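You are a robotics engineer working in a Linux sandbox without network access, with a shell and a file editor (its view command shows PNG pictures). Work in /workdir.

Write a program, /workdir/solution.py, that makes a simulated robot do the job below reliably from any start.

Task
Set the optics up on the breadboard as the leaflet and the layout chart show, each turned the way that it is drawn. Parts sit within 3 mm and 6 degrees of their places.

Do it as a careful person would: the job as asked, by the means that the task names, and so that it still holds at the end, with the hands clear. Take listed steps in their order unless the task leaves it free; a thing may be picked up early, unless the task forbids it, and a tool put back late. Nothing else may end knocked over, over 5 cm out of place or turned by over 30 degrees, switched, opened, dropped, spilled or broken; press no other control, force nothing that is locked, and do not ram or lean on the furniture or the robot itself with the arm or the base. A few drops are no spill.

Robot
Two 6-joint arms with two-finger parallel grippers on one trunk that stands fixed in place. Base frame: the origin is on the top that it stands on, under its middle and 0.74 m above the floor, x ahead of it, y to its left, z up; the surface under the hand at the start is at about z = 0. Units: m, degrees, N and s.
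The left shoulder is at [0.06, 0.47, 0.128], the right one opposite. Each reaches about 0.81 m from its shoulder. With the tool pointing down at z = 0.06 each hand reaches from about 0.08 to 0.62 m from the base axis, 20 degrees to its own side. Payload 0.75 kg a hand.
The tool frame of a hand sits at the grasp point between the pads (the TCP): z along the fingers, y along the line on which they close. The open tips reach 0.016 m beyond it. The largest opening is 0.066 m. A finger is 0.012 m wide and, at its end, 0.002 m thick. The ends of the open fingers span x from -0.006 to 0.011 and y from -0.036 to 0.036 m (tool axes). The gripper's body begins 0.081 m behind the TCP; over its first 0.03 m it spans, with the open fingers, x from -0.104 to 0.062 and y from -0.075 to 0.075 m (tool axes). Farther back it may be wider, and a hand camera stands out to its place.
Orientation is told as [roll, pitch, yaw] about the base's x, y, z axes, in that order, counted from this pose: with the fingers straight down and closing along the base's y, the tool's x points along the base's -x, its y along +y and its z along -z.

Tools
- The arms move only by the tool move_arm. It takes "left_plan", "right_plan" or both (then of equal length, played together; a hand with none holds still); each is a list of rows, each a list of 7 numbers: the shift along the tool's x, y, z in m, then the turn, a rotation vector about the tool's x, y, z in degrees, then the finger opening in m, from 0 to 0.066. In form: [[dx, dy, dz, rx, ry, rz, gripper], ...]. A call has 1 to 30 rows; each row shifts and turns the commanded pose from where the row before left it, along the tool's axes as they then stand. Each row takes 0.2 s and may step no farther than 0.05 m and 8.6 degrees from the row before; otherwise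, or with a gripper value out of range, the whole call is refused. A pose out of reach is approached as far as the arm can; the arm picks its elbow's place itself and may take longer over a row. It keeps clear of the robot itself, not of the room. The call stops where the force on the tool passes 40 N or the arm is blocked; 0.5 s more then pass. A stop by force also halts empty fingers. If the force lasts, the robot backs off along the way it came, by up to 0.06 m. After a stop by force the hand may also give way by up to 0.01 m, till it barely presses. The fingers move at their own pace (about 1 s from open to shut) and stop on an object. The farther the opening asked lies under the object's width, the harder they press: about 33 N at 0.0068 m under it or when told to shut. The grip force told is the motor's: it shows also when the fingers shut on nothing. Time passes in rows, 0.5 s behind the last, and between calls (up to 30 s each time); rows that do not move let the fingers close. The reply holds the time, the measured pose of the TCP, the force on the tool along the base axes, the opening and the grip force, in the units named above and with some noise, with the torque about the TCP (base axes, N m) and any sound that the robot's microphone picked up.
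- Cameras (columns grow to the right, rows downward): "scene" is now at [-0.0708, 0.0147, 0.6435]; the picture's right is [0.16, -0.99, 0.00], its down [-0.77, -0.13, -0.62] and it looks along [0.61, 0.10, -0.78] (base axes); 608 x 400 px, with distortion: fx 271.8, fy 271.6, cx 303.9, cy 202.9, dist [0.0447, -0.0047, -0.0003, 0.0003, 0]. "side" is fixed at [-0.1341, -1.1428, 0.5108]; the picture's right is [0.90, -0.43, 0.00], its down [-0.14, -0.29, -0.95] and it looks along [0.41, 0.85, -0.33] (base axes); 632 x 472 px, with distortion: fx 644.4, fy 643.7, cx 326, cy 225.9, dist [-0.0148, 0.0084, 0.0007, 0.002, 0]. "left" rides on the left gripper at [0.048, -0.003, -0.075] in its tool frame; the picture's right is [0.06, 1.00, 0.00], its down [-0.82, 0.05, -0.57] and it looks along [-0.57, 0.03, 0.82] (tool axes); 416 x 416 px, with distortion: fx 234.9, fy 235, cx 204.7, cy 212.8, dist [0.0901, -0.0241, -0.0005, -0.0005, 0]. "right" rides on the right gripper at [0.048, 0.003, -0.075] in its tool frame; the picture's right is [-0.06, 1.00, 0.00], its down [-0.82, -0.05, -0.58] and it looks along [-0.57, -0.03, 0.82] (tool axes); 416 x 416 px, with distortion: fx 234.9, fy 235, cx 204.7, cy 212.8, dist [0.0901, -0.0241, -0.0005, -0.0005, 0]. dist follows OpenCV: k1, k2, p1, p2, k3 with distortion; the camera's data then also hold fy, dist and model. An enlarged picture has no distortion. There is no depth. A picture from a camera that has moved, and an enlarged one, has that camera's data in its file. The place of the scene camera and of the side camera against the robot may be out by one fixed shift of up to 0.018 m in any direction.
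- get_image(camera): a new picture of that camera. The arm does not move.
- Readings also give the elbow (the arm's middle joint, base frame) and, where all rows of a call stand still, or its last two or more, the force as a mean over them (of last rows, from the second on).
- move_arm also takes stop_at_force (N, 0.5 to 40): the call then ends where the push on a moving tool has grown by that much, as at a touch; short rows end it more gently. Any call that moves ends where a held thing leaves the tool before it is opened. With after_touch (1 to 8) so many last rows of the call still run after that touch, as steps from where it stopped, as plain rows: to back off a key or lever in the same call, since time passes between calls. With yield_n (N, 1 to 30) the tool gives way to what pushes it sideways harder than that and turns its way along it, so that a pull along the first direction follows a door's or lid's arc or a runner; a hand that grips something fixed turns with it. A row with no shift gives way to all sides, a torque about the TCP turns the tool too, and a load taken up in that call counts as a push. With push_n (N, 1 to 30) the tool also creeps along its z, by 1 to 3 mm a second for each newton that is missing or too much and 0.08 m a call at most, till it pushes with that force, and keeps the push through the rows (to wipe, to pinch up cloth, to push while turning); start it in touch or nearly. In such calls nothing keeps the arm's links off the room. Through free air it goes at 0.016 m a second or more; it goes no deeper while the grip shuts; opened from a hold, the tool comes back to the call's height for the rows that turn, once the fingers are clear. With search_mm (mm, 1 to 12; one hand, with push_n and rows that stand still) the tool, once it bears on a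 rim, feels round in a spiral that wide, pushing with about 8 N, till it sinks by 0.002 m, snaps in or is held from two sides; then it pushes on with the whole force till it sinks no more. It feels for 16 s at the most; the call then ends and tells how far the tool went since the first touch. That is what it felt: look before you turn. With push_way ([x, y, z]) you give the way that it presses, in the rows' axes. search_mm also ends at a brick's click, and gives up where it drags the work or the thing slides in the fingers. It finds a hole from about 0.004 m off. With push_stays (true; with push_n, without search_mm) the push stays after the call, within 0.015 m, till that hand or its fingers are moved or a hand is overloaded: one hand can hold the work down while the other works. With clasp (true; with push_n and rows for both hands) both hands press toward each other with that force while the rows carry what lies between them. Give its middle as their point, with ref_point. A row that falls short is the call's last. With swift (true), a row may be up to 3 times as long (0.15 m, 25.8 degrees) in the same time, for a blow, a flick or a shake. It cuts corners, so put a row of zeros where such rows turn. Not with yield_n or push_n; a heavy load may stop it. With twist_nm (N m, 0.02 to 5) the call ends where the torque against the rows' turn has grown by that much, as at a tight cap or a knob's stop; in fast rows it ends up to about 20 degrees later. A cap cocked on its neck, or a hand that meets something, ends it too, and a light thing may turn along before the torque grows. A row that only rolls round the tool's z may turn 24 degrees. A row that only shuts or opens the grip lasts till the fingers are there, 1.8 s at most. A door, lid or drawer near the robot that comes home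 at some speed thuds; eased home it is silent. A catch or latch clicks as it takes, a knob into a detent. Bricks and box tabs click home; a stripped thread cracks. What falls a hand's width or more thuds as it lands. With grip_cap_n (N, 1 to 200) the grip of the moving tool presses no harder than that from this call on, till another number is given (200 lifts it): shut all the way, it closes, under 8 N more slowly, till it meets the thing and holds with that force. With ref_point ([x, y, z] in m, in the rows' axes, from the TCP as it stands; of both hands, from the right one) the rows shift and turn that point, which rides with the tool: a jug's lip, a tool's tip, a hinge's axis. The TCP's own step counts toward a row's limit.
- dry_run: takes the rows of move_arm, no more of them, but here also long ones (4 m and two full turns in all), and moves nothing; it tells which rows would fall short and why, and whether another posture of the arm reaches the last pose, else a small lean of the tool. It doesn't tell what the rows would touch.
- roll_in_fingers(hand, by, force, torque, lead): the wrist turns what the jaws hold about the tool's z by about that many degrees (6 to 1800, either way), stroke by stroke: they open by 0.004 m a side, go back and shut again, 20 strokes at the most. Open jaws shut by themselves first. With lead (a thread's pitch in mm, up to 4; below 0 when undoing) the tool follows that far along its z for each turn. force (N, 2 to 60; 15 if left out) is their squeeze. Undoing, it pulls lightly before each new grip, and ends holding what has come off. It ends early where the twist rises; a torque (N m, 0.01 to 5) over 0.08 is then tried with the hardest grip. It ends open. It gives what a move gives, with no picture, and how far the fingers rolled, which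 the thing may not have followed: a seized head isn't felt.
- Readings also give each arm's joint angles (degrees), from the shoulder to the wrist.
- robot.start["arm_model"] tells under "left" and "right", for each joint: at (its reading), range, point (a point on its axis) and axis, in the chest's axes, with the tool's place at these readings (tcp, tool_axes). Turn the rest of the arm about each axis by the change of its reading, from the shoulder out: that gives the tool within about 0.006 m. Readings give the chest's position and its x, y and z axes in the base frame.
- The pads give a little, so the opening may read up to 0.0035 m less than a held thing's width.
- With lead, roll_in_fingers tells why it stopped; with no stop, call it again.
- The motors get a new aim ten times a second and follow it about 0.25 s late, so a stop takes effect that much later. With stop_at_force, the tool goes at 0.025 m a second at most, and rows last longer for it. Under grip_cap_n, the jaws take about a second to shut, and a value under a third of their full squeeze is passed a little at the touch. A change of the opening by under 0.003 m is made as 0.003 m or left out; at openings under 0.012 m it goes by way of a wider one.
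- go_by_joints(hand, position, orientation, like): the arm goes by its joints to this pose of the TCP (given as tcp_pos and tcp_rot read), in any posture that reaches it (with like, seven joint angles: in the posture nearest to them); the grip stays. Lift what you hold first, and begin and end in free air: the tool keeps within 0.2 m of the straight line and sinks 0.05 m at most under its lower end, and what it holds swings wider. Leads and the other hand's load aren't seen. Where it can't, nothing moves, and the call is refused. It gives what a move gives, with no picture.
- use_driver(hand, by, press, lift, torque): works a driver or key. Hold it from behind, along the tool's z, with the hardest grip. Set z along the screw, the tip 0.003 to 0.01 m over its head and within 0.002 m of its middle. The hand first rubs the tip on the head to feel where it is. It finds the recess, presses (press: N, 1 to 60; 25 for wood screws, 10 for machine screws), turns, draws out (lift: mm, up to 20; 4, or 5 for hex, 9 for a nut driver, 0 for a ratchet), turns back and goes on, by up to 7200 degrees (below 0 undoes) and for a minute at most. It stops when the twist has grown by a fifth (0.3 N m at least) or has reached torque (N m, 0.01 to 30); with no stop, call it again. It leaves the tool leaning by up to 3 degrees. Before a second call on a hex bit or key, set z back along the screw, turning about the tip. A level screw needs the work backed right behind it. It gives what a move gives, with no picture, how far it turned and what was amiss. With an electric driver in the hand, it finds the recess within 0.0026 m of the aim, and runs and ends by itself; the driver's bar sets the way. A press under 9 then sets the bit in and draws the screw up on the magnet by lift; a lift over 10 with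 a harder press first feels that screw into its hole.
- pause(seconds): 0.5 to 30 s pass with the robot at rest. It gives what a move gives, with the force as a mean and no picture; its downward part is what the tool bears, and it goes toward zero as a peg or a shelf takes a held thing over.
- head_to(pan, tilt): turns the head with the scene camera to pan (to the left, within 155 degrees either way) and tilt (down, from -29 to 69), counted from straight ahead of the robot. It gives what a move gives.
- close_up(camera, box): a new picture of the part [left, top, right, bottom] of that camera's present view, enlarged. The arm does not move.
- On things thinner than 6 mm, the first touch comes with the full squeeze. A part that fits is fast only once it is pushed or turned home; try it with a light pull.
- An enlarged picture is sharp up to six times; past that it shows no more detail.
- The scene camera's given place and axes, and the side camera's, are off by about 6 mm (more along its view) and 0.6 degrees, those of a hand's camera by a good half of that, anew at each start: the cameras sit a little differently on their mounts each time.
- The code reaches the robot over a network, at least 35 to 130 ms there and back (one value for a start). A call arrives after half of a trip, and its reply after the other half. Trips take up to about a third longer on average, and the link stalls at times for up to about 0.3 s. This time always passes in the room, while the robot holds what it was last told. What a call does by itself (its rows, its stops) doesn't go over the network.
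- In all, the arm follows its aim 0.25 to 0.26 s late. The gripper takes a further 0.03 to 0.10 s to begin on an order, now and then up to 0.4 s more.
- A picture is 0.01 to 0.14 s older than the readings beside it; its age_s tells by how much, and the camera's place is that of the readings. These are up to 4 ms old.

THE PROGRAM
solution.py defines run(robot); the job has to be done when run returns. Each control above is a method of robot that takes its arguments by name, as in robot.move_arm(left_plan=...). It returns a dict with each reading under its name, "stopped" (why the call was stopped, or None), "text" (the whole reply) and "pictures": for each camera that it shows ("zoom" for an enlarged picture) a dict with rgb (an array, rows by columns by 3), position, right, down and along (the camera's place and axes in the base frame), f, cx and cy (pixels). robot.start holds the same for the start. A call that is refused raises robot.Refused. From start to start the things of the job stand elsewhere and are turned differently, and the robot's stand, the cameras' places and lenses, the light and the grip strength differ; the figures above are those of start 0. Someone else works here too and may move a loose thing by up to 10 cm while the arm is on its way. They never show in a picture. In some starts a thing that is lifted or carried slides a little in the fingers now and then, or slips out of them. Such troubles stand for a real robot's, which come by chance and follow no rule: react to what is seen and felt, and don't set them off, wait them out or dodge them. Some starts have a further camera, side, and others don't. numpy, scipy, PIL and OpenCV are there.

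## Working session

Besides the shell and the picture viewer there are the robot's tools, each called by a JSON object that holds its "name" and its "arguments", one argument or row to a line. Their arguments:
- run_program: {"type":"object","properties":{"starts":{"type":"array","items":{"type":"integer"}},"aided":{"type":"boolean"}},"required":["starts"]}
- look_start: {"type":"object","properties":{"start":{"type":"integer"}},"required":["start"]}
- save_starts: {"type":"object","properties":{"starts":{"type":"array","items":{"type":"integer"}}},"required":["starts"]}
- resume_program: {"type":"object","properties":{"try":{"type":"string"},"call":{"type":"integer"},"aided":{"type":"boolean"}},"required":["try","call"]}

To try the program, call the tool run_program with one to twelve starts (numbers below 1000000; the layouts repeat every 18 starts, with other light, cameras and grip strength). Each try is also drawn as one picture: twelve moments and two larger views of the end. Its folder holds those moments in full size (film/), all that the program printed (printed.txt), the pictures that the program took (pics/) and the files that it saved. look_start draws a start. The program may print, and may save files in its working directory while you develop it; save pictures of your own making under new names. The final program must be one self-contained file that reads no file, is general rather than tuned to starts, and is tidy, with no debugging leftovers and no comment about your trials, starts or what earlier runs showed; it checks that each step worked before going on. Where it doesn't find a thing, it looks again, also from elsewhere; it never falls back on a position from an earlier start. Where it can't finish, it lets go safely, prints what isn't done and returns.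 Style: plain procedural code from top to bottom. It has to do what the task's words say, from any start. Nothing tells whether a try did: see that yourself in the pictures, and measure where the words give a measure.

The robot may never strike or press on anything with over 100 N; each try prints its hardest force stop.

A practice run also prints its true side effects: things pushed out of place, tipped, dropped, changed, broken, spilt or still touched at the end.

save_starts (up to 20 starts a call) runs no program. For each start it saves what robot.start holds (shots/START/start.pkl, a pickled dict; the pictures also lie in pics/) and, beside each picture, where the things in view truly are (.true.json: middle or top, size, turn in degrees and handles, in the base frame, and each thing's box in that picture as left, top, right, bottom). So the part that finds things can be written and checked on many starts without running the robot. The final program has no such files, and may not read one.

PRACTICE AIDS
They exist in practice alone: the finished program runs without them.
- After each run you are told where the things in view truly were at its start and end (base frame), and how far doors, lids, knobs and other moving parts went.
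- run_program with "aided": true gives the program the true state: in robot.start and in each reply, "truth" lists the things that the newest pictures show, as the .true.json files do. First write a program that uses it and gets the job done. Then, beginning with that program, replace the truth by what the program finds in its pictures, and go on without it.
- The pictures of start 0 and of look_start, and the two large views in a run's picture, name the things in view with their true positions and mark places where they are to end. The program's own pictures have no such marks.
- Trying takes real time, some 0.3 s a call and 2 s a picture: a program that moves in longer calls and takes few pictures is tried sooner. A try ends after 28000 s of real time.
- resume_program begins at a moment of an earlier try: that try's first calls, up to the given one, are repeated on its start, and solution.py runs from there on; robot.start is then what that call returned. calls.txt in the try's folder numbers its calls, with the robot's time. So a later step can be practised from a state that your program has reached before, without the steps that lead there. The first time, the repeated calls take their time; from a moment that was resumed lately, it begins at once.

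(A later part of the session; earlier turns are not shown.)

```bash
cd /workdir; sed -n 500,1000p solution.py
```

```text
SAG = np.radians([0, 0.135, 0.16, 0.68, 0.65, 0])
PLAY = np.radians([0.24, 0.52, 0.42, 0.1, 0.08, 0.35])


class Mishap(Exception):
    """A step did not go as planned; the program looks again and plans anew."""


def links(q):
    """The axes of the upper arm, the forearm and the tool, and the places of the elbow and the wrist."""
    upper = spin('z', q[..., 0]) @ spin('y', q[..., 1])
    fore = upper @ spin('y', q[..., 2]) @ spin('z', q[..., 3])
    elbow = upper @ UPPER_ARM
    return upper, fore, fore @ spin('y', q[..., 4]) @ spin('z', q[..., 5]), elbow, elbow + FOREARM * fore[..., 2]


def forward(q):
    """The pose of the tool against the shoulder."""
    _, _, tool, _, wrist = links(q)
    return pose(tool, wrist + WRIST * tool[..., 2])


def backward(T):
    """The joint angles for a pose of the tool against the shoulder, with the elbow up."""
    wrist = T[..., :3, 3] - WRIST * T[..., :3, 2]
    upper, bend = length(UPPER_ARM), np.arctan2(UPPER_ARM[0], UPPER_ARM[2])
    reach = length(wrist).clip(0.02, upper + FOREARM)
    q0 = np.arctan2(wrist[..., 1], wrist[..., 0])
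    q1 = (np.arctan2(length(wrist[..., :2]), wrist[..., 2]) - bend
          - np.arccos(((reach ** 2 + upper ** 2 - FOREARM ** 2) / (2 * reach * upper)).clip(-1, 1)))
    q2 = np.arccos(((reach ** 2 - upper ** 2 - FOREARM ** 2) / (2 * upper * FOREARM)).clip(-1, 1)) + bend
    R = spin('y', -q1 - q2) @ spin('z', -q0) @ T[..., :3, :3]
    return np.stack([q0, q1, q2, np.arctan2(R[..., 1, 2], R[..., 0, 2]), np.arccos(R[..., 2, 2].clip(-1, 1)),
                     np.arctan2(R[..., 2, 1], -R[..., 2, 0])], -1)


def torques(q):
    """What the arm's own weight puts on each joint."""
    upper, fore, tool, elbow, wrist = links(q)
    at_wrist = np.cross(0.09 * tool[..., 2], [0, 0, -8.8])
    at_elbow = at_wrist + np.cross(wrist - elbow, [0, 0, -12.7])
    at_shoulder = at_elbow + np.cross(elbow, [0, 0, -21.7])
    zero = np.zeros(q.shape[:-1])
    return np.stack([zero, (at_shoulder * upper[..., 1]).sum(-1), (at_elbow * upper[..., 1]).sum(-1),
                     (at_wrist * fore[..., 2]).sum(-1), (at_wrist * fore[..., 1]).sum(-1), zero], -1)


def shoulder(hand):
    return shift(0.06, 0.47 * HANDS[hand], 0.128)


def tool_at(arm, q):
    """Where the tool truly is when the joints read q."""
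    return arm['base'] @ forward(q + arm['offset'] + arm['flex'] * torques(q))


def joints_for(arm, T):
    """What the joints must read for the tool to be truly at T."""
    q = backward(inverse(arm['base']) @ T) - arm['offset']
    return q - arm['flex'] * torques(q)


def reachable(q):
    return ((q > LOWEST) & (q < HIGHEST)).all(-1)


def shakiness(q):
    """From 0 to 1: the straighter the elbow, the less still and true the arm stands."""
    return ((np.radians(70) - q[..., 2]) / np.radians(40)).clip(0) ** 2


def note(rig, reply):
    """Takes over the readings of a reply."""
    for hand, arm in rig['arms'].items():
        rotation = Rotation.from_euler('xyz', reply[hand + '_tcp_rot'], degrees=True).as_matrix()
        arm['q'] = backward(inverse(shoulder(hand)) @ pose(rotation, reply[hand + '_tcp_pos']) @ DOWN)
        arm['width'] = reply[hand + '_gripper_width']
    return reply


def go_by_joints(rig, arm, q):
    """Goes to q, and makes sure that the robot's commanded pose is the one that the program counts from."""
    T, side = shoulder(arm['hand']) @ forward(q), -HANDS[arm['hand']]
    angles = Rotation.from_matrix((T @ DOWN)[:3, :3]).as_euler('xyz', degrees=True)
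    like = np.degrees([side * q[0], q[1], 0, q[2], side * q[3], q[4], side * q[5]])
    note(rig, rig['robot'].go_by_joints(hand=arm['hand'], position=T[:3, 3].tolist(), orientation=angles.tolist(),
                                        like=like.tolist()))
    arm['aim'] = q


def rows_between(arm, postures):
    T = forward(postures)
    return [[*step[:3].tolist(), *np.degrees(step[3:]).tolist(), float(arm['opening'])] for step in gap(T[:-1], T[1:])]


def send(rig, arm, aims, pace=0.04):
    """Leads the commanded joint angles through the aims, in rows of at most `pace` metres."""
    postures = [arm['aim']]
    for q in aims:
        count, excess = 1, np.inf
        while excess > 1:
            leg = np.linspace(postures[-1], q, count + 1)
            steps = gap(forward(leg[:-1]), forward(leg[1:]))
            excess = max(length(steps[:, :3]).max() / pace, length(steps[:, 3:]).max() / min(0.145, 8 * pace))
            count = int(np.ceil(count * excess))
        postures += list(leg[1:])
    for first in range(0, len(postures) - 1, 30):
        some = np.array(postures[first:first + 31])
        reply = note(rig, rig['robot'].move_arm(**{arm['hand'] + '_plan': rows_between(arm, some)}))
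        stopped = reply['stopped'] or 'commanded pose' in reply['text']
        arm['aim'] = arm['q'] if stopped else some[-1]
        if stopped or 'out of reach' in reply['text']:
            raise Mishap(f"the {arm['hand']} arm {reply['stopped'] or 'fell short'}")


def aim_for(q, coming_from):
    """The command that brings the soft joints to rest at q."""
    return q - SAG * torques(q) + PLAY * ((q - coming_from) / np.radians(0.3)).clip(-1, 1)


def follow(rig, arm, path, pace=0.04):
    send(rig, arm, aim_for(np.array(path), np.array([arm['q'], *path[:-1]])), pace)


def glide(rig, arm, T, pace=0.012):
    """Moves the tool to T in a straight line."""
    start = tool_at(arm, arm['q'])
    way = gap(start, T)
    shares = np.linspace(0, 1, int(length(way[:3]) / 0.02) + 2)[1:]
    follow(rig, arm, joints_for(arm, start @ nudge(shares[:, None] * way)), pace)


def tool_now(arm):
    return tool_at(arm, arm['q'])


def fine_turns(arm, point, target):
    """The turns of the shoulder and of the two wrist joints that take a point of the tool to the target.

    Also tells how far the wrist has to move that point, and how far the point is from the shoulder's axis.
    """
    here = carry(tool_now(arm), point)
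    levers = (carry(tool_at(arm, arm['q'] + 1e-4 * np.eye(6)[[1, 3, 4]]), point) - here) * 1e4
    turns = np.linalg.solve(levers @ levers.T + 1e-4 * np.eye(3), levers @ (target - here))
    return turns, length(turns[1:] @ levers[1:]), length(levers[0])


def trim(rig, arm, shoulder_turn, wrist_turns):
    aim = arm['aim'] + np.r_[0, shoulder_turn, 0, wrist_turns, 0]
    send(rig, arm, [aim, aim])


def settle(rig, arm, point, target, sideways, upward):
    """Brings a point of the tool to the target: the shoulder sets the height, the finer wrist does the rest."""
    pushed = 0.0
    for _ in range(7):
        turns, aside, radius = fine_turns(arm, point, target)
        too_high = abs(turns[0]) * radius > upward
        pushed += too_high * turns[0] * radius
        if (aside < sideways and not too_high) or pushed > 0.015:
            return
        trim(rig, arm, too_high * turns[0], 0.7 * turns[1:] * (aside > sideways / 2))


def set_fingers(rig, arm, opening):
    arm['opening'] = min(opening, WIDEST)
    send(rig, arm, [arm['aim']])


# ------------------------------------------------------------------------------------------- keeping clear

def hand_balls():
    """Balls that fill the gripper: x, y, z, radius, and the share of the opening by which each moves along y."""
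    balls = []
    for z, x0, x1, inner, outer in ((15.5, -2, 8.4, 0, 1.8), (11, -4, 9.3, 0.6, 3.9), (5, -6, 10.5, 1.2, 6.6),
                                    (-2, -9, 12, 2, 9.8), (-10, -12, 13.5, 2.8, 13.4), (-20, -16, 16, 3.5, 18.5),
                                    (-31, -21, 19, 4, 24), (-43, -27, 26, 4, 27), (-56, -31, 31, 4, 29),
                                    (-71, -24, 24, 3, 30)):
        radius = (outer - inner) / 2
        for x in np.linspace(x0 + radius, x1 - radius, 3):
            balls += [(x, side * (inner + radius), z, radius, side / 2) for side in (1, -1)]
    balls += [(x, y, -91, 15, 0) for x, y in lattice((-21, 0, 21), np.linspace(-64, 64, 7))]
    balls += [(x, y, -122, 24, 0) for x, y in lattice((-91, -72), (-8, 8))]
    balls += [(51, 0, -80, 18, 0), (40, 0, -100, 16, 0), (-48, 0, -108, 20, 0), (0, 0, -130, 38, 0),
              (0, 0, -165, 42, 0), (0, 0, -200, 45, 0)]
    return np.array(balls) * (MM, MM, MM, MM, 1)


BALLS = hand_balls()
# Points along the inner edges of the fingers, which those balls round off.
FINGER_EDGES = np.array([(x, side * y, z, 0, side / 2) for side in (1, -1) for x0, x1 in ((-6, -19), (10, 17))
                         for x, y, z in np.linspace((x0, 1.2, 5), (x1, 4.9, -30), 6)]) * (MM, MM, MM, MM, 1)
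# Larger balls that the robot, of its own accord, keeps off its base and its upper arm.
GUARD = np.array([(2, 0, -1, 28, 0.5), (2, 0, -1, 28, -0.5), (2, 2, -45, 44, 0.5), (2, -2, -45, 44, -0.5),
                  (-2, 64, -82, 30, 0), (-2, -64, -82, 30, 0), (-81, 0, -114, 43, 0),
                  (52, 0, -82, 26, 0)]) * (MM, MM, MM, MM, 1)


def hand_points(tools, opening, balls=BALLS):
    """The middles of the gripper's balls, for each pose of the tool."""
    across = np.multiply.outer(opening, balls[:, 4])
    return carry(tools, balls[:, :3]) + across[..., None] * tools[..., None, :3, 1]


def guard_room(q, opening):
    """Roughly the gap that is left before the robot holds the hand back from its own body."""
    balls, up = hand_points(forward(q), opening, GUARD), links(q)[0][..., None, :, 2]
    from_base = np.hypot((length(balls[..., :2]) - 0.099).clip(0), (balls[..., 2] + 0.054).clip(0))
    from_arm = length(balls - up * (balls * up).sum(-1, keepdims=True).clip(0)) - 0.033
    return (np.minimum(from_base, from_arm) - GUARD[:, 3]).min(-1)


def robot_agrees(rig, arm, tools, opening):
    """Whether the robot would take the tool to these poses. It is asked only if they are close to its body."""
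    q = joints_for(arm, tools)
    aims = q - SAG * torques(q)
    if guard_room(aims, opening).min() > 0.015:
        return True
    postures = np.r_[np.linspace(arm['aim'], parked(arm), 4), np.linspace(parked(arm), aims[0], 6)[1:-1], aims]
    if not arm['held']:
        set_fingers(rig, arm, opening)
    text = rig['robot'].dry_run(**{arm['hand'] + '_plan': rows_between(arm, postures)})['text']
    if not arm['held']:
        set_fingers(rig, arm, WIDEST)
    short = re.search(r'fall short: row ([\d, ]+)', text)
    return not short or int(short[1].split(',')[-1]) < len(postures) - len(aims)


def clearances(points, radii, things):
    """The least gap that each set of balls leaves to each thing and, in the last column, to the table."""
    room = np.full((len(points), len(things) + 1), FAR)
    room[:, -1] = (points[..., 2] - radii).min(1).clip(None, FAR)
    low, high = points.min(1), points.max(1)
    for i, thing in enumerate(things):
        corners = carry(thing['T'], thing['model']['corners'])
        near = np.flatnonzero(((low < corners.max(0) + FAR) & (high > corners.min(0) - FAR)).all(1))
        if len(near):
            away = distance(thing['model'], carry(inverse(thing['T']), points[near]))
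            room[near, i] = np.where(away < FAR - MM, away - radii, FAR).min(1)
    return room


def outline_of(kind):
    """A few points that cover a part's surface."""
    model = model_of(kind)
    return np.r_[model['skin']['at'][::10], model['edges']['at'][::12]]


def known_parts(rig, but=None):
    return [part for part in rig['parts'] if part is not but and part['T'] is not None]


def surroundings(rig, but=None):
    """All that stands or lies about."""
    return rig['fixtures'] + known_parts(rig, but)


def arm_room(rig, arm, q):
    """For each posture: the least gap that the arm and its load leave, and the height of their lowest point."""
    tools, held = tool_at(arm, q), arm['held']
    _, _, _, elbow, wrist = links(q + arm['offset'])
    forearm = carry(arm['base'], np.stack([wrist + share * (elbow - wrist) for share in (0.2, 0.4, 0.6)], 1))
    points, radii = [hand_points(tools, arm['width']), forearm], [BALLS[:, 3], np.full(3, 0.04)]
    if held:
        points.append(carry(tools @ arm['grip'], outline_of(held['kind'])))
        radii.append(np.zeros(points[-1].shape[1]))
    points, radii = np.concatenate(points, 1), np.concatenate(radii)
    room = np.minimum(clearances(points, radii, surroundings(rig, held)).min(1), guard_room(q, arm['width']) + 0.006)
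    return room, (points[..., 2] - radii).min(1)


def route(rig, arm, goal):
    """Postures that lead to the goal well clear of everything, and high above the parts where that is possible."""
    ends = np.array([arm['q'], goal])
    tools = tool_at(arm, ends)
    inward = unit((arm['base'][:3, 3] - tools[:, :3, 3]) * (1, 1, 0))
    raised = np.concatenate([joints_for(arm, shift(*(pull * inward + (0, 0, rise)).T) @ tools)
                             for pull, rise in lattice((0, 0.03, 0.08, -0.06), (0.03, 0.07, 0.12, 0.2))]
                            + [joints_for(arm, tools @ shift(z=-back)) for back in (0.03, 0.06)])
    random = np.random.default_rng(0)
    between = ends[0] + random.random((30, 1)) * (ends[1] - ends[0]) + random.normal(0, 0.2, (30, 6))
    others = np.r_[raised, between - (0, 0.4, -0.2, 0, 0, 0), [parked(arm)]]
    others = others[reachable(others)]
    nodes = np.r_[ends, others[arm_room(rig, arm, others)[0] > 0.004]]
    room, height = arm_room(rig, arm, nodes)
    place = tool_at(arm, nodes)[:, :3, 3]
    lowness = (0.135 - np.minimum.outer(height, height)).clip(0)
    cost = (0.1 + np.abs(nodes - nodes[:, None]).max(-1)
            + 300 * lowness * length((place - place[:, None])[..., :2]))
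    passed = set()
    while True:
        total, before = dijkstra(cost, indices=0, return_predecessors=True)
        if np.isinf(total[1]):
            return None
        path = [1]
        while path[0] != 0:
            path.insert(0, before[path[0]])
        for a, b in set(zip(path, path[1:])) - passed:
            q = np.linspace(nodes[a], nodes[b], int(np.abs(nodes[a] - nodes[b]).max() / 0.025) + 2)
            from_ends = length(tool_at(arm, q)[:, None, :3, 3] - place[:2])
            needed = (room[:2] - 0.0015 + 0.12 * from_ends).min(1).clip(None, 0.018)
            if reachable(q[len(q) // 2]) and (arm_room(rig, arm, q)[0] > needed).all():
                passed.add((a, b))
            else:
                cost[a, b] = cost[b, a] = np.inf
        if set(zip(path, path[1:])) <= passed:
            return nodes[path[1:]]


def travel(rig, arm, goal, bound_for=None):
    """Goes to the goal. Without a free way, a hand that is hemmed in draws back, or else its errand is shunned."""
    path = route(rig, arm, goal)
    arm['parked'] = arm['parked'] and path is None
    if path is None:
        if arm_room(rig, arm, arm['q'][None])[0][0] < 0.012:
            glide(rig, arm, shift(z=0.03) @ tool_now(arm) if arm['held'] else tool_now(arm) @ shift(z=-0.03))
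        else:
            arm['attempt'] = bound_for
        raise Mishap(f"the {arm['hand']} arm has no free way")
    aims = aim_for(path, np.r_[[arm['q']], path[:-1]])
    send(rig, arm, np.repeat(aims, 2, axis=0)[:-1])


def parked(arm):
    return backward(shift(0.24, 0.04 * HANDS[arm['hand']], 0.17) @ DOWN)


def park(rig, arm):
    """Takes the arm out of the other one's way and out of the scene camera's view."""
    if not arm['parked']:
        travel(rig, arm, parked(arm))
        if arm['opening'] < WIDEST and not arm['held']:
            set_fingers(rig, arm, WIDEST)
        go_by_joints(rig, arm, arm['aim'])
        arm['parked'] = True


def park_both(rig):
    for arm in rig['arms'].values():
        park(rig, arm)


# --------------------------------------------------------------------------------------------------- views

def view_of(picture):
    axes = Rotation.from_matrix(np.stack([picture['right'], picture['down'], picture['along']], 1)).as_matrix()
    return dict(rgb=picture['rgb'], T=pose(axes, picture['position']), k=picture.get('dist', (0, 0))[:2],
                f=np.array([picture['f'], picture.get('fy', picture['f'])]),
                c=np.array([picture['cx'], picture['cy']]), screens=[])


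def eye_of(view):
    return view['T'][:3, 3]


def pixels(view, points):
    """Where points in the camera's frame show in the picture."""
    xy = points[..., :2] / np.maximum(points[..., 2:], 0.001)
    if view['k'][0]:
        r2 = np.minimum((xy * xy).sum(-1, keepdims=True), 2.5)
        xy = xy * (1 + view['k'][0] * r2 + view['k'][1] * r2 * r2)
    return xy * view['f'] + view['c']


def project(view, points):
    return pixels(view, carry(inverse(view['T']), points))


def inside(view, uv, margin=2):
    rows, columns = view['rgb'].shape[:2]
    return ((uv > margin) & (uv < (columns - 1 - margin, rows - 1 - margin))).all(-1)


def sample(image, uv):
    uv = uv.astype('f4')
    return cv2.remap(image, uv[..., 0], uv[..., 1], cv2.INTER_LINEAR, borderMode=cv2.BORDER_REPLICATE)


def pixels_per_metre(view, point):
    return view['f'][0] / max(0.01, carry(inverse(view['T']), point)[2])


def take_picture(rig, camera, window=None):
    robot = rig['robot']
    reply = robot.get_image(camera=camera) if window is None else robot.close_up(camera=camera, box=window)
    return dict(view_of(next(iter(reply['pictures'].values()))), camera=camera)


def window_round(lens, point, radius):
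    """The part of a camera's picture that shows a ball of this radius round the point."""
    rows, columns = lens['rgb'].shape[:2]
    half = np.clip(radius * pixels_per_metre(lens, point), rows / 12, rows / 2) * np.array([columns / rows, 1])
    middle = np.clip(project(lens, point), half, (columns, rows) - half)
    return [*(middle - half).tolist(), *(middle + half).tolist()]


def scene_view(rig, point=None, radius=0.0):
    """A picture from the scene camera, enlarged round the point if one is given."""
    view = take_picture(rig, 'scene', None if point is None else window_round(rig['lens'], point, radius))
    return dict(view, T=rig['scene fix'] @ view['T'])


def fingers_at(tool, width):
    return [body(hand + ' finger', tool @ shift(y=side * width / 2)) for hand, side in HANDS.items()]


def posed(arm, view):
    """A hand camera's view with the pose that the arm's calibration gives it."""
    tool = tool_at(arm, view['q'])
    view.update(tool=tool, T=tool @ arm['mount'], screens=fingers_at(tool, view['width']))
    return view


def hand_view(rig, arm, point=None, radius=0.0):
    """A picture from a hand camera, once the arm is at rest, enlarged round the point if one is given."""
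    note(rig, rig['robot'].pause(seconds=0.5))
    lens = dict(arm['lens'], T=tool_at(arm, arm['q']) @ arm['mount'])
    view = take_picture(rig, arm['hand'], None if point is None else window_round(lens, point, radius))
    arm['q'] = backward(inverse(shoulder(arm['hand'])) @ view['T'] @ inverse(arm['given mount']))
    return posed(arm, dict(view, q=arm['q'], width=arm['width']))


def redraw(views, axes, f, corner, size):
    """The views, which share one eye, as a single undistorted picture with other axes, focal length and bounds."""
    new = dict(T=pose(axes, eye_of(views[0])), f=np.array([f, f]), c=-np.asarray(corner, float), k=(0, 0),
               screens=views[0]['screens'], camera=views[0]['camera'], rgb=np.zeros((size[1], size[0], 3), 'u1'))
    rays, depth = np.ones(new['rgb'].shape, 'f4'), np.zeros(new['rgb'].shape[:2], 'f4')
    rays[..., 0], rays[..., 1] = (np.arange(size[0]) + corner[0]) / f, (np.arange(size[1])[:, None] + corner[1]) / f
    for view in views:
        rows, columns = view['rgb'].shape[:2]
        turned = (axes.T @ view['T'][:3, :3]).astype('f4')
        shown = inside(view, pixels(view, rays[::16, ::16] @ turned), -60)
        if not shown.any():
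            continue
        area = tuple(slice(max(0, 16 * k.min() - 16), 16 * k.max() + 17) for k in np.nonzero(shown))
        uv = pixels(view, rays[area] @ turned)
        inward = np.minimum(uv, (columns - 1, rows - 1) - uv).min(-1)
        blur = 0.4 * view['f'][0] / f
        source = cv2.GaussianBlur(view['rgb'], (0, 0), blur) if blur > 0.6 else view['rgb']
        better = inward > depth[area]
        new['rgb'][area][better], depth[area][better] = sample(source, uv)[better], inward[better]
    return dict(new, covered=depth > 0)


def from_above(views, low, high, scale):
    """The views redrawn as a map of the table between two corners, with so many pixels to the metre."""
    eye = eye_of(views[0])
    corner, size = (eye[:2] - high)[::-1] * scale, ((np.array(high) - low)[::-1] * scale).astype(int)
    return redraw(views, np.array([[0, -1, 0], [-1, 0, 0], [0, 0, -1.0]]), scale * eye[2], corner, size)


def cut_out(view, point, radius, scale):
    """The surroundings of a point in a view, redrawn with so many pixels to the metre."""
    way, half = point - eye_of(view), int(radius * scale)
    return redraw([view], heading(way)[:3, :3], scale * length(way), (-half, -half), (2 * half, 2 * half))


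# --------------------------------------------------------------------------------- fitting models to edges

def facing_edges(model, eye):
    """The edge points that make an outline or a crease toward an eye in the model's frame."""
    edges = model['edges']
    rays = unit(eye - edges['at'])
    left, right = (edges['left'] * rays).sum(1), (edges['right'] * rays).sum(1)
    return np.flatnonzero((left * right < 0) | (edges['sharp'] & (left > 0.1) & (right > 0.1)))


def in_sight(view, points, things):
    """Which points the view shows, with the things and the robot's fingers in the way."""
    seen, eye = inside(view, project(view, points)), eye_of(view)
    rays = unit(points - eye)
    for thing in [*view['screens'], *things]:
        toward = middle_of(thing) - eye
        k = np.flatnonzero(seen & (toward @ toward - (rays @ toward) ** 2 < thing['model']['radius'] ** 2))
        if len(k):
            back = inverse(thing['T'])
            seen[k] = ~shadowed(thing['model'], carry(back, points[k]), carry(back, eye))
    return seen


def visible_edges(thing, view, others):
    edges = thing['model']['edges']
    k = facing_edges(thing['model'], carry(inverse(thing['T']), eye_of(view)))
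    return k[in_sight(view, carry(thing['T'], edges['at'][k] + edges['lift'][k]), [thing, *others])]


def edge_normals(view, points, ways):
    """Pixels and normals, in the picture, of edges that are given in the camera's frame."""
    uv = pixels(view, points)
    along = unit(pixels(view, points + ways * 1e-4) - uv)
    return uv, along[..., ::-1] * (-1, 1)


def edge_pixels(thing, k, view):
    """Pixels and normals, in the picture, of a thing's edge points k."""
    edges, M = thing['model']['edges'], inverse(view['T']) @ thing['T']
    return edge_normals(view, carry(M, edges['at'][k]), edges['way'][k] @ M[:3, :3].T)


def slopes(view):
    """The picture's gradients, on a scale that treats dark and bright things more alike."""
```

```bash
cd /workdir; sed -n 1000,1480p solution.py
```

```text
    """The picture's gradients, on a scale that treats dark and bright things more alike."""
    if 'slopes' not in view:
        soft = cv2.GaussianBlur(np.sqrt(view['rgb'].astype('f4') + 8) * 16, (0, 0), 0.8)
        view['slopes'] = cv2.Sobel(soft, -1, 1, 0, scale=1 / 8), cv2.Sobel(soft, -1, 0, 1, scale=1 / 8)
    return view['slopes']


def edge_strength(gx, gy, nx, ny):
    """The gradient across an edge with this normal, and how surely it is such an edge."""
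    across = np.sqrt(((gx * nx + gy * ny) ** 2).mean(-1))
    surplus = (across - np.sqrt(((gy * nx - gx * ny) ** 2).mean(-1))).clip(0)
    return across, surplus ** 2 / (surplus ** 2 + 2.5 ** 2)


def find_edges(view, uv, normal, reach):
    """How far along each normal the picture has its likeliest edge, and how sure that is."""
    offsets = np.arange(-np.ceil(reach) - 1, np.ceil(reach) + 1.1)
    line = uv[:, None] + offsets[:, None] * normal[:, None]
    gx, gy = [sample(slope, line) for slope in slopes(view)]
    across, sure = edge_strength(gx, gy, normal[:, :1, None], normal[:, 1:, None])
    middle = across[:, 1:-1]
    sure = sure[:, 1:-1] * ((middle >= across[:, :-2]) & (middle > across[:, 2:]))
    best = (sure * np.sqrt(middle) * np.exp(-(offsets[1:-1] / reach) ** 2)).argmax(1)
    rows = np.arange(len(uv))
    a, b, c = across[rows, best], across[rows, best + 1], across[rows, best + 2]
    return offsets[best + 1] + (0.5 * (a - c) / np.minimum(a + c - 2 * b, -1e-6)).clip(-0.5, 0.5), sure[rows, best]


def edge_terms(thing, k, view, reach):
    """For the edge points k: how a small motion of the thing moves them, how far they miss, and their weights."""
    edges, M = thing['model']['edges'], inverse(view['T']) @ thing['T']
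    points, (uv, normal) = carry(M, edges['at'][k]), edge_pixels(thing, k, view)
    miss, sure = find_edges(view, uv, normal, reach)
    pull = np.stack([((pixels(view, points + M[:3, i] * 1e-5) - uv) * normal).sum(1) * 1e5 for i in range(3)], 1)
    return np.c_[pull, np.cross(edges['at'][k], pull)], miss, sure, edges['weight'][k] / 3


def fit(thing, views, others, reaches, prior=None):
    """Moves a thing till its edges lie on those in the views, searching so many pixels in each round.

    The prior is a pose and the inverse covariance of a small motion from it. The result tells what share of the
    visible edges was found, and how firmly they fix the pose.
    """
    thing = dict(thing, share=0.0, firmness=np.zeros((6, 6)))
    anchor, stiffness = prior or (thing['T'], np.diag([1e3] * 3 + [1.0] * 3))
    for count, reach in enumerate(reaches):
        if count % 3 == 0:
            shown = [(visible_edges(thing, view, others), view) for view in views]
        terms = [edge_terms(thing, k, view, reach) for k, view in shown if len(k) > 4]
        if not terms:
            break
        J, miss, sure, weight = map(np.concatenate, zip(*terms))
        step, home = np.zeros(6), stiffness @ gap(thing['T'], anchor)
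        for _ in range(4):
            trust = sure * weight / (1 + ((miss - J @ step) / max(reach / 2, 0.7)) ** 2) ** 2
            firmness = (J.T * trust) @ J
            step = np.linalg.solve(firmness + stiffness, J.T @ (trust * miss) + home)
        found = sure * (np.abs(miss - J @ step) < 1)
        thing.update(T=thing['T'] @ nudge(step), share=np.average(found, weights=weight), firmness=firmness)
    return thing


# --------------------------------------------------------------- finding the board and calibrating the arms

# Likely sizes of an arm's errors: joint offsets, the camera's mount, the base's place, and flex under load.
ERROR_SIZES = np.r_[np.radians([0.7, 0.7, 0.7, 3, 3, 3]), [0.004] * 3, np.radians([0.4] * 3), 0.015, 0.015, 0.001,
                    np.radians([0.15, 0.15, 1]), np.radians([0.01, 0.1, 0.2, 0.3, 0.4, 0.01])]
HEAD_POSES = [(0, 60), (6, 56), (-6, 64)]
# Poses of the left hand from which it looks at the board: place, turn and lean. The right hand's are mirrored.
BOARD_LOOKS = [(-0.1, 0.13, 0.22, -50, 0), (-0.03, 0.2, 0.19, -140, 15), (0, 0.1, 0.2, 170, 25),
               (-0.08, 0.02, 0.19, -100, -15), (-0.06, 0.12, 0.2, 0, 30), (0, 0.05, 0.2, 60, 10),
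               (-0.06, 0.25, 0.2, -20, -5), (-0.14, 0.05, 0.19, 10, 0)]


def new_rig(robot):
    """All that the program knows about the robot and the room."""
    start = robot.start
    rig = {'robot': robot, 'arms': {}, 'parts': [], 'fixtures': [], 'scene fix': np.eye(4), 'white': {},
           'tries': Counter(), 'busy': [(0, 0)], 'unfound': []}
    for hand in HANDS:
        lens = view_of(start['pictures'][hand])
        axes = Rotation.from_matrix(np.transpose(start['arm_model'][hand]['tool_axes'])).as_matrix()
        mount = inverse(pose(axes, start[hand + '_tcp_pos'])) @ lens['T']
        rig['arms'][hand] = {'hand': hand, 'lens': lens, 'given mount': mount, 'given base': shoulder(hand),
                             'opening': WIDEST, 'held': None, 'parked': True, 'attempt': None, 'failures': []}
        set_errors(rig['arms'][hand], np.zeros(len(ERROR_SIZES)))
    note(rig, start)
    return rig


def set_errors(arm, errors):
    offset, mount, base, flex = np.split(errors * ERROR_SIZES, 4)
    arm.update(errors=errors, offset=offset, mount=arm['given mount'] @ nudge(mount),
               base=arm['given base'] @ nudge(base), flex=flex)


def board_marks():
    """Points on the board's red lines, white labels and black holes."""
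    marks = {'red': [], 'white': [], 'black': []}
    for piece in model_of('bench')['pieces']:
        if piece['facing'] is not None and piece['paint'] in marks:
            size = np.ptp(piece['points'], axis=0)
            along = spread(max(0, size.max() / 2 - 0.005), 0.008)[:, None] * (size == size.max())
            marks[piece['paint']].append(piece['points'].mean(0) + along)
    return {paint: np.concatenate(points).astype('f4') for paint, points in marks.items()}


def board_likeness(view, poses, scale):
    """How well the board's marks match the picture, for each pose of the board; scale is in pixels per metre."""
    rgb = view['rgb'].astype('f4')
    grey = rgb.mean(2)
    red = ((rgb[..., 0] - rgb[..., 1:].max(2)) / (rgb[..., 0] + 20) * 3).clip(0, 1)
    light = cv2.GaussianBlur(grey, (0, 0), scale * 0.0015) / (cv2.GaussianBlur(grey, (0, 0), scale * 0.012) + 5)
    cues = dict(red=cv2.dilate(red, np.ones((3, 3))), white=(3 * light - 3).clip(-1, 1),
                black=(3 - 3 * light).clip(-0.3, 1))
    marks, scores = board_marks(), []
    for some in np.array_split((inverse(view['T']) @ poses).astype('f4'), len(poses) // 2000 + 1):
        uv = {paint: pixels(view, carry(some, points)) for paint, points in marks.items()}
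        scores.append(sum((sample(cues[paint], uv[paint]) * inside(view, uv[paint])).sum(1) for paint in marks))
    return np.concatenate(scores)


def find_board(rig):
    """Finds the board with the scene camera, and makes its frame the frame of everything."""
    pan, tilt = HEAD_POSES[rig['tries']['bearings'] % len(HEAD_POSES)]
    note(rig, rig['robot'].head_to(pan=pan, tilt=tilt))
    rig['tries']['bearings'] += 1
    rig['scene fix'] = np.eye(4)
    view = rig['lens'] = scene_view(rig)
    x, y, facing = lattice(np.arange(0.2, 0.46, 0.005), np.arange(-0.14, 0.18, 0.005), spread(16, 2)).T
    guesses = shift(x, y) @ turn('z', facing)
    board = fit(body('bench', guesses[board_likeness(view, guesses, 400).argmax()]), [view], [], (3, 2, 2, 1.5))
    views = [scene_view(rig, carry(board['T'], np.array([0, y, 0.02])), 0.17) for y in (-0.22, 0, 0.22)]
    board = fit(board, views, [], (5, 3, 2, 2, 1.5))
    if board['share'] < 0.2:
        raise Mishap('the breadboard is not in sight')
    T = board['T']
    rig['scene fix'] = inverse(T)
    rig['lens'] = dict(view, T=inverse(T) @ view['T'])
    base = inverse(shift(*T[:2, 3]) @ turn('z', np.degrees(np.arctan2(T[1, 0], T[0, 0]))))
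    rig['fixtures'] = [body('bench', np.eye(4)), body('mast', base)]
    for hand, arm in rig['arms'].items():
        arm['given base'] = base @ shoulder(hand)
        set_errors(arm, arm['errors'])
        rig['fixtures'].append(body('arm base', arm['base'] @ shift(z=-0.128)))


def sighting(view, board):
    """The camera pose that a fit of the board gives, with weights for how well each direction is known."""
    T = inverse(board['T']) @ view['T']
    about_eye = np.eye(6)
    about_eye[:3, 3:] = np.cross(np.eye(3), T[:3, 3])
    doubt = (np.linalg.inv(board['firmness'] + np.eye(6)) * 1.5 ** 2
             + about_eye @ np.diag([0.0002] * 3 + [0.001] * 3) ** 2 @ about_eye.T)
    return view['q'], inverse(T), np.linalg.inv(np.linalg.cholesky(doubt))


def fit_arm(arm, sightings):
    """Finds the arm's errors that explain the sightings best."""
    q, seen, weights = map(np.array, zip(*sightings))

    def misses(errors):
        set_errors(arm, errors)
        miss = gap(np.eye(4), tool_at(arm, q) @ arm['mount'] @ seen)
        return np.r_[np.einsum('nij,nj->ni', weights, miss).ravel(), errors]

    set_errors(arm, least_squares(misses, arm['errors'], loss='soft_l1', f_scale=2).x)


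def search_board(view, doubt):
    """Fits the board in a view whose direction may be off by so many degrees."""
    turns = lattice(spread(doubt, 0.75), spread(doubt, 0.75), spread(0.6 * doubt, 0.15 * doubt))
    guesses = view['T'] @ pose(Rotation.from_rotvec(turns, degrees=True).as_matrix()) @ inverse(view['T'])
    scores, fits = board_likeness(view, guesses, 1200), []
    for _ in range(3):
        best = scores.argmax()
        scores[np.abs(turns - turns[best])[:, :2].max(1) < 2] = -np.inf
        fits.append(fit(body('bench', guesses[best]), [view], [], (6, 4, 3)))
    return fit(max(fits, key=lambda board: board['share']), [view], [], (2, 1.5, 1.5))


def calibrate(rig, arm):
    """Looks at the board from several sides to learn where the hand truly is. Returns the views."""
    side, views, sightings = HANDS[arm['hand']], [], []
    for x, y, z, facing, lean in BOARD_LOOKS:
        q = joints_for(arm, shift(x, side * y, z) @ turn('z', side * facing) @ DOWN @ turn('y', lean))
        if not reachable(q) or arm_room(rig, arm, q[None])[0] < 0.025:
            continue
        travel(rig, arm, q)
        views.append(hand_view(rig, arm))
        board = search_board(views[-1], 10 if len(sightings) < 3 else 4)
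        if board['share'] > 0.25:
            sightings.append(sighting(views[-1], board))
            fit_arm(arm, sightings)
    boards = [fit(body('bench', np.eye(4)), [posed(arm, view)], [], (4, 2, 1.5)) for view in views]
    sightings = [sighting(view, board) for view, board in zip(views, boards) if board['share'] > 0.25]
    if len(sightings) < 4:
        raise Mishap(f"the {arm['hand']} hand's camera does not see the board")
    fit_arm(arm, sightings)
    return [posed(arm, view) for view in views]


def fold_arms(rig):
    for arm in rig['arms'].values():
        go_by_joints(rig, arm, backward(shift(z=0.03) @ forward(arm['q'])))
        follow(rig, arm, [parked(arm)])


def table_views(rig):
    """Enlarged scene pictures that together cover the table."""
    lens, views = rig['lens'], []
    whole = np.array(lens['rgb'].shape[1::-1])
    uv, size = project(lens, lattice(spread(TABLE[0], 0.02), spread(TABLE[1], 0.02), (0, 0.09))), whole / 4.6
    for corner in lattice(*np.linspace(0, whole - size, 5).T):
        if ((uv > corner) & (uv < corner + size)).all(1).sum() > 10:
            view = take_picture(rig, 'scene', [*corner.tolist(), *(corner + size).tolist()])
            views.append(dict(view, T=rig['scene fix'] @ view['T']))
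    return views


def look_at(rig, point, earlier=(), radius=0.075):
    """Brings a hand camera over the point, from another side than the earlier views had, and takes a picture."""
    way, roll = directions(120), np.arange(0, 360, 30)
    way = way[way[:, 2] > 0.65]
    novelty = np.min([length(way - unit(eye_of(view) - point)) for view in earlier] + [np.full(len(way), 0.8)], 0)
    probes = point + 0.015 * directions(14) + (0, 0, 0.005)
    things = [thing for thing in surroundings(rig) if length(middle_of(thing) - point) > 0.03]
    choices = []
    for away, toll in ((0.24, 0), (0.32, 1)):
        cameras = shift(*(point + away * way).T) @ heading(-way)
        open_view = [in_sight(dict(rig['lens'], T=T), probes, things).mean() for T in cameras]
        cameras = stack(cameras[:, None] @ turn('z', roll) @ turn('x', -8))
        merit = np.repeat(4 * novelty + 3 * np.array(open_view) + way[:, 2] - toll, len(roll))
        for hand, arm in rig['arms'].items():
            q = joints_for(arm, cameras @ inverse(arm['mount']))
            k = np.flatnonzero(reachable(q))
            room, height = arm_room(rig, arm, q[k])
            effort = 0.3 * np.abs(q - arm['q']).max(1) + arm['parked'] + shakiness(q)
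            choices += [(merit[i] - effort[i], hand, tuple(q[i])) for i in k[(room > 0.025) & (height > 0.115)]]
    if not choices:
        return None
    _, hand, q = max(choices)
    park(rig, other_arm(rig, hand))
    travel(rig, rig['arms'][hand], np.array(q))
    return hand_view(rig, rig['arms'][hand], point, radius)


def other_arm(rig, hand):
    return rig['arms']['left' if hand == 'right' else 'right']


# ---------------------------------------------------------------------------------------- finding the parts

# Paints against the board's white labels: hue (degrees), saturation, brightness (logarithm), each with its
# spread, and how much a match tells.
PAINTS = {
    'red': (2, 4, 0.7, 0.12, -0.6, 0.35, 1), 'orange': (22, 3.5, 0.74, 0.1, -0.3, 0.3, 1),
    'brass': (38, 3.5, 0.55, 0.1, -0.55, 0.35, 1), 'yellow': (45, 3.5, 0.69, 0.11, -0.35, 0.35, 1),
    'green': (141, 12, 0.48, 0.13, -0.9, 0.35, 1), 'blue': (226, 5, 0.66, 0.09, -0.55, 0.3, 1),
    'purple': (267, 6, 0.5, 0.1, -0.65, 0.4, 1), 'brown': (18, 6, 0.46, 0.08, -0.95, 0.35, 1),
    'black': (0, 999, 0.15, 0.3, -2.7, 0.6, 0.5), 'white': (0, 999, 0.06, 0.08, -0.05, 0.17, 0.5),
    'grey': (0, 999, 0.06, 0.05, -0.95, 0.22, 0.5), 'steel': (0, 999, 0.1, 0.15, -0.85, 0.22, 0.25),
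    'bright': (0, 999, 0.1, 0.3, -0.55, 0.35, 1.25),
}
SLANTS = 8
TEMPLATE_WAYS = directions(300)


def white_level(views):
    """The colour that a camera gives to the board's white labels."""
    points = model_of('bench')['skin']['at'][model_of('bench')['skin']['paint'] == 'white']
    colours = np.concatenate([sample(view['rgb'], project(view, points)[None])[0][inside(view, project(view, points))]
                              for view in views]).astype(float)
    return np.median(colours[colours.sum(1) >= np.percentile(colours.sum(1), 60)], axis=0)


def hues(rgb, white):
    """Hue, saturation and the logarithm of brightness."""
    hsv = cv2.cvtColor(((rgb + 4.0) / (white + 4.0)).astype('f4'), cv2.COLOR_RGB2HSV)
    return hsv[..., 0], hsv[..., 1], np.log(hsv[..., 2])


def paint_match(colours, paint):
    """From 0 to 1: how much the colours look like the paint."""
    if paint not in PAINTS:
        return np.zeros(colours[0].shape, 'f4')
    hue, hue_spread, saturation, saturation_spread, brightness, brightness_spread, _ = PAINTS[paint]
    off = ((((colours[0] - hue + 180) % 360 - 180) / hue_spread) ** 2
           + ((colours[1] - saturation) / saturation_spread) ** 2
           + ((colours[2] - brightness) / brightness_spread) ** 2)
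    return 1 / (1 + (off / 5) ** 3)


def local_mean(image, sigma):
    small = cv2.resize(image, None, fx=0.25, fy=0.25, interpolation=cv2.INTER_AREA)
    return cv2.resize(cv2.GaussianBlur(small, (0, 0), sigma / 4), image.shape[::-1])


def silhouette(view, things, paint):
    """Where the view shows the pieces of the things that have this paint."""
    mask = np.zeros(view['rgb'].shape[:2], 'u1')
    for thing in things:
        for piece in thing['model']['pieces']:
            if piece['paint'] == paint:
                corners = project(view, carry(thing['T'], piece['points'])).round().clip(-9999, 9999).astype('i4')
                cv2.fillConvexPoly(mask, cv2.convexHull(corners), 1)
    return mask


def slant_of(normals):
    return np.round(np.arctan2(normals[..., 1], normals[..., 0]) / np.pi * SLANTS).astype(int) % SLANTS


def coarse(scores):
    """A map of scores at half the size, in hundredths."""
    return (100 * scores[::2, ::2]).clip(-127, 127).astype('i1')


def evidence(rig, view, known):
    """Maps of the edges of each slant, and of each paint, that the known things don't account for.

    The view has one pixel to the millimetre; the maps have half of that.
    """
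    gx, gy = slopes(view)
    explained = np.zeros((SLANTS, *gx.shape[:2]), 'u1')
    for thing in known:
        uv, normal = edge_pixels(thing, visible_edges(thing, view, []), view)
        explained[slant_of(normal), uv[:, 1].round().astype(int), uv[:, 0].round().astype(int)] = 1
    colours = hues(cv2.blur(view['rgb'], (2, 2)), rig['white'][view['camera']])
    square, paint_maps, blank = np.ones((3, 3)), [], ~view['covered']
    for paint in PAINTS:
        match = paint_match(colours, paint)
        if paint != 'steel':
            used = silhouette(view, known, paint)
            same = cv2.morphologyEx((match > 0.15).astype('u1'), cv2.MORPH_CLOSE, np.ones((5, 5))) & used
            blank |= cv2.erode(same, square) > 0
            match *= 1 - 0.8 * cv2.dilate(used, square)
        paint_maps.append(coarse(PAINTS[paint][-1] * (match - local_mean(match, 30) - 0.3 * (1 - match))))
    edge_maps = []
    for slant, angle in enumerate(np.arange(SLANTS) * np.pi / SLANTS):
        across, sure = edge_strength(gx, gy, float(np.cos(angle)), float(np.sin(angle)))
        ridge = across > 1.04 * cv2.blur(across, (5, 5))
        used = cv2.dilate(explained[[slant - 1, slant, (slant + 1) % SLANTS]].max(0), square)
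        there = cv2.GaussianBlur(cv2.dilate(sure * ridge * (1 - used) * ~blank, square), (0, 0), 0.7)
        chance = local_mean(there, 8).clip(0.15, 0.65)
        odds = there * np.log(0.7 / chance) + (1 - there) * (1 - used) * np.log(0.3 / (1 - chance))
        edge_maps.append(coarse(odds / 2))
    maps = np.stack([*edge_maps, *paint_maps, 0 * edge_maps[0]]) * ~blank[::2, ::2]
    return dict(view, f=view['f'] / 2, c=view['c'] / 2, maps=maps)


@lru_cache(None)
def templates_of(kind):
    """For each direction of view: some edge points, mostly of the outline, and some painted points, with weights."""
    model, rows = model_of(kind), []
    edges, skin = model['edges'], model['skin']
    layer = np.array([SLANTS + [*PAINTS, paint].index(paint) for paint in skin['paint']])
    for way in TEMPLATE_WAYS:
        eye = model['centre'] + 0.6 * way
        k, facing = facing_edges(model, eye), skin['normal'] @ way
        j = np.flatnonzero(facing > 0.1)
        hidden = shadowed(model, np.r_[edges['at'][k] + edges['lift'][k], skin['at'][j] + MM * way], eye)
        k, j = k[~hidden[:len(k)]], j[~hidden[len(k):]]
        across, behind = np.cross(edges['way'][k], way), eye + 1.3 * (edges['at'][k] - eye)
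        covered = [shadowed(model, behind + side * 0.002 * unit(across), eye) for side in (1, -1)]
        span = np.cumsum(edges['weight'][k] * length(across) * np.where(covered[0] & covered[1], 0.3, 1))
        area = np.cumsum(skin['weight'] * facing[j])
        k = k[np.searchsorted(span, (np.arange(56) + 0.5) / 56 * span[-1])]
        j = j[np.searchsorted(area, (np.arange(28) + 0.5) / 28 * area[-1])]
        rows.append((edges['at'][k], edges['way'][k], span[-1] / 56, skin['at'][j], layer[j], area[-1] / 28))
    return [np.array(column) for column in zip(*rows)]


def scan(chart, kind, poses, reach):
    """Slides each pose level over the evidence, by up to so many cells. Returns the best scores and their poses."""
    centre, M = model_of(kind)['centre'], inverse(chart['T']) @ poses
    way = ((inverse(M)[:, :3, 3] - centre) @ TEMPLATE_WAYS.T).argmax(1)
    edge_at, edge_way, edge_weight, skin_at, layer, skin_weight = [column[way] for column in templates_of(kind)]
    uv, normal = edge_normals(chart, carry(M, edge_at), edge_way @ np.swapaxes(M[:, :3, :3], 1, 2))
    uv = np.concatenate([uv, pixels(chart, carry(M, skin_at))], 1).round().astype(int) - reach
    layer, side, split = np.c_[slant_of(normal), layer], 2 * reach + 1, normal.shape[1]
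    windows = np.lib.stride_tricks.sliding_window_view(chart['maps'], (side, side), (1, 2))
    u, v = uv[..., 0].clip(0, windows.shape[2] - 1), uv[..., 1].clip(0, windows.shape[1] - 1)
    scores, slides = np.zeros(len(poses)), np.zeros((len(poses), 2))
    for i in range(len(poses)):
        values = windows[layer[i], v[i], u[i]]
        total = (values[:split].sum(0, dtype='i2') * np.float32(edge_weight[i])
                 + values[split:].sum(0, dtype='i2') * np.float32(skin_weight[i] / 6))
        best = total.argmax()
        scores[i], slides[i] = total.flat[best] / 100, (best % side - reach, best // side - reach)
    middles = carry(poses, centre)
    rays = np.c_[(project(chart, middles) + slides - chart['c']) / chart['f'], np.ones(len(poses))]
    rays = rays @ chart['T'][:3, :3].T
    moved = eye_of(chart) + rays * ((middles - eye_of(chart)) / rays)[:, 2:]
    return scores, shift(*(moved - middles).T) @ poses


def mismatch(kind, poses, T):
    """How far a part at each of the poses is from looking like the part at T."""
    probes = model_of(kind)['centre'] + 0.02 * np.r_[np.eye(3), -np.eye(3)]
    return np.min([length(carry(poses, probes) - carry(twin, probes)).max(-1) for twin in look_alikes(kind, T)], 0)


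def best_distinct(kind, scores, poses, count, apart=0.012):
    """The best-scoring poses that differ from one another."""
    scores, chosen = scores.copy(), []
    while len(chosen) < count and np.isfinite(scores).any():
        chosen.append(scores.argmax())
        scores[mismatch(kind, poses, poses[chosen[-1]]) < apart] = -np.inf
    return chosen


def grounded(kind, T, eye):
    """The part slid along the line of sight till it rests on the bench."""
    ray = unit(carry(T, model_of(kind)['centre']) - eye)
    slides = np.arange(-0.04, 0.03, 0.001)
    poses = shift(*(slides[:, None] * ray / -ray[2]).T) @ T
    points = carry(poses, outline_of(kind))
    room = np.minimum(distance(model_of('bench'), points) + MM, points[..., 2] - plate_height(points)).min(1)
    return poses[(-5 * room.clip(None, 0) - slides).argmin()]


def near(T, place=0.003, lean=4.0, facing=6.0, height=None):
    """A prior for a fit: the thing is at T, give or take so many metres and degrees."""
    doubt = np.r_[place, place, height or place, np.radians([lean, lean, facing])]
    axes = np.kron(np.eye(2), T[:3, :3])
    return T, axes.T @ np.diag(4 / doubt ** 2) @ axes


def upright(T):
    return T[..., 2, 2] > 0.995


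def shown_edges(thing, view, others, tolerance):
    """A thing's visible edge points, each with its place and slant in the picture, its length and whether it shows."""
    k, edges = visible_edges(thing, view, others), thing['model']['edges']
    if not len(k):
        return np.zeros((0, 3)), np.zeros((0, 4)), np.zeros(0), np.zeros(0)
    points, (uv, normal) = carry(thing['T'], edges['at'][k]), edge_pixels(thing, k, view)
    reach = max(1.0, tolerance * pixels_per_metre(view, points.mean(0)))
    miss, sure = find_edges(view, uv, normal, reach)
    lengths = edges['weight'][k] * length(np.cross(edges['way'][k] @ thing['T'][:3, :3].T, unit(points - eye_of(view))))
    slant = np.c_[normal[:, 0] ** 2 - normal[:, 1] ** 2, 2 * normal[:, 0] * normal[:, 1]]
    return points, np.c_[uv, slant], lengths, sure * (np.abs(miss) < reach)


def paint_score(rig, thing, view, others):
    skin, ray = thing['model']['skin'], unit(carry(inverse(thing['T']), eye_of(view)) - thing['model']['centre'])
    j = np.flatnonzero(skin['normal'] @ ray > 0.2)
    j = j[in_sight(view, carry(thing['T'], skin['at'][j] + MM * ray), [thing, *others])]
    if not len(j):
        return 0.0
    rgb = sample(view['rgb'], project(view, carry(thing['T'], skin['at'][j]))[None])
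    colours, area = hues(rgb, rig['white'][view['camera']]), skin['weight'] * (skin['normal'][j] @ ray)
    score = sum(PAINTS[paint][-1] * (area * (skin['paint'][j] == paint)) @ (paint_match(colours, paint)[0] - 0.5)
                for paint in PAINTS if paint in skin['paint'][j]) / 6
    return np.clip(score, -np.inf if vivid_paints(thing['kind']) else -20, 60)


def judge(rig, thing, view, others):
    """Scores a thing by the edges that show, less those that don't, and by its paint; also tells what share shows.

    Edges that the bench has anyway tell nothing, and those of the bench that it ought to hide speak against it.
    """
    if 'bench' not in view:
        view['bench'] = shown_edges(rig['fixtures'][0], view, [], 0.001)
    _, spots, lengths, shows = shown_edges(thing, view, others, 0.0005)
    scale = pixels_per_metre(view, middle_of(thing))
    close = length(view['bench'][1][:, :2] - project(view, middle_of(thing))) < 1.2 * thing['model']['radius'] * scale
    behind, bench_spots, bench_lengths, bench_shows = [column[close] for column in view['bench']]
    units = np.repeat((1 / scale, 0.003), 2)
    same = cdist(spots * units, bench_spots * units) < 0.0018
    back, new = inverse(thing['T']), lengths * ~same.any(1)
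    covered = shadowed(thing['model'], carry(back, behind), carry(back, eye_of(view))) & ~same.any(0)
    through = max(0, (bench_lengths * covered) @ (bench_shows - 0.35))
    return dict(thing, score=new @ (shows - 0.3) - through + paint_score(rig, thing, view, others),
                share=new @ shows / (new.sum() + 20))


def judge_resting(rig, thing, views, others):
    """Scores a resting part in views that may disagree slightly; one that has tipped over needs more proof."""
```

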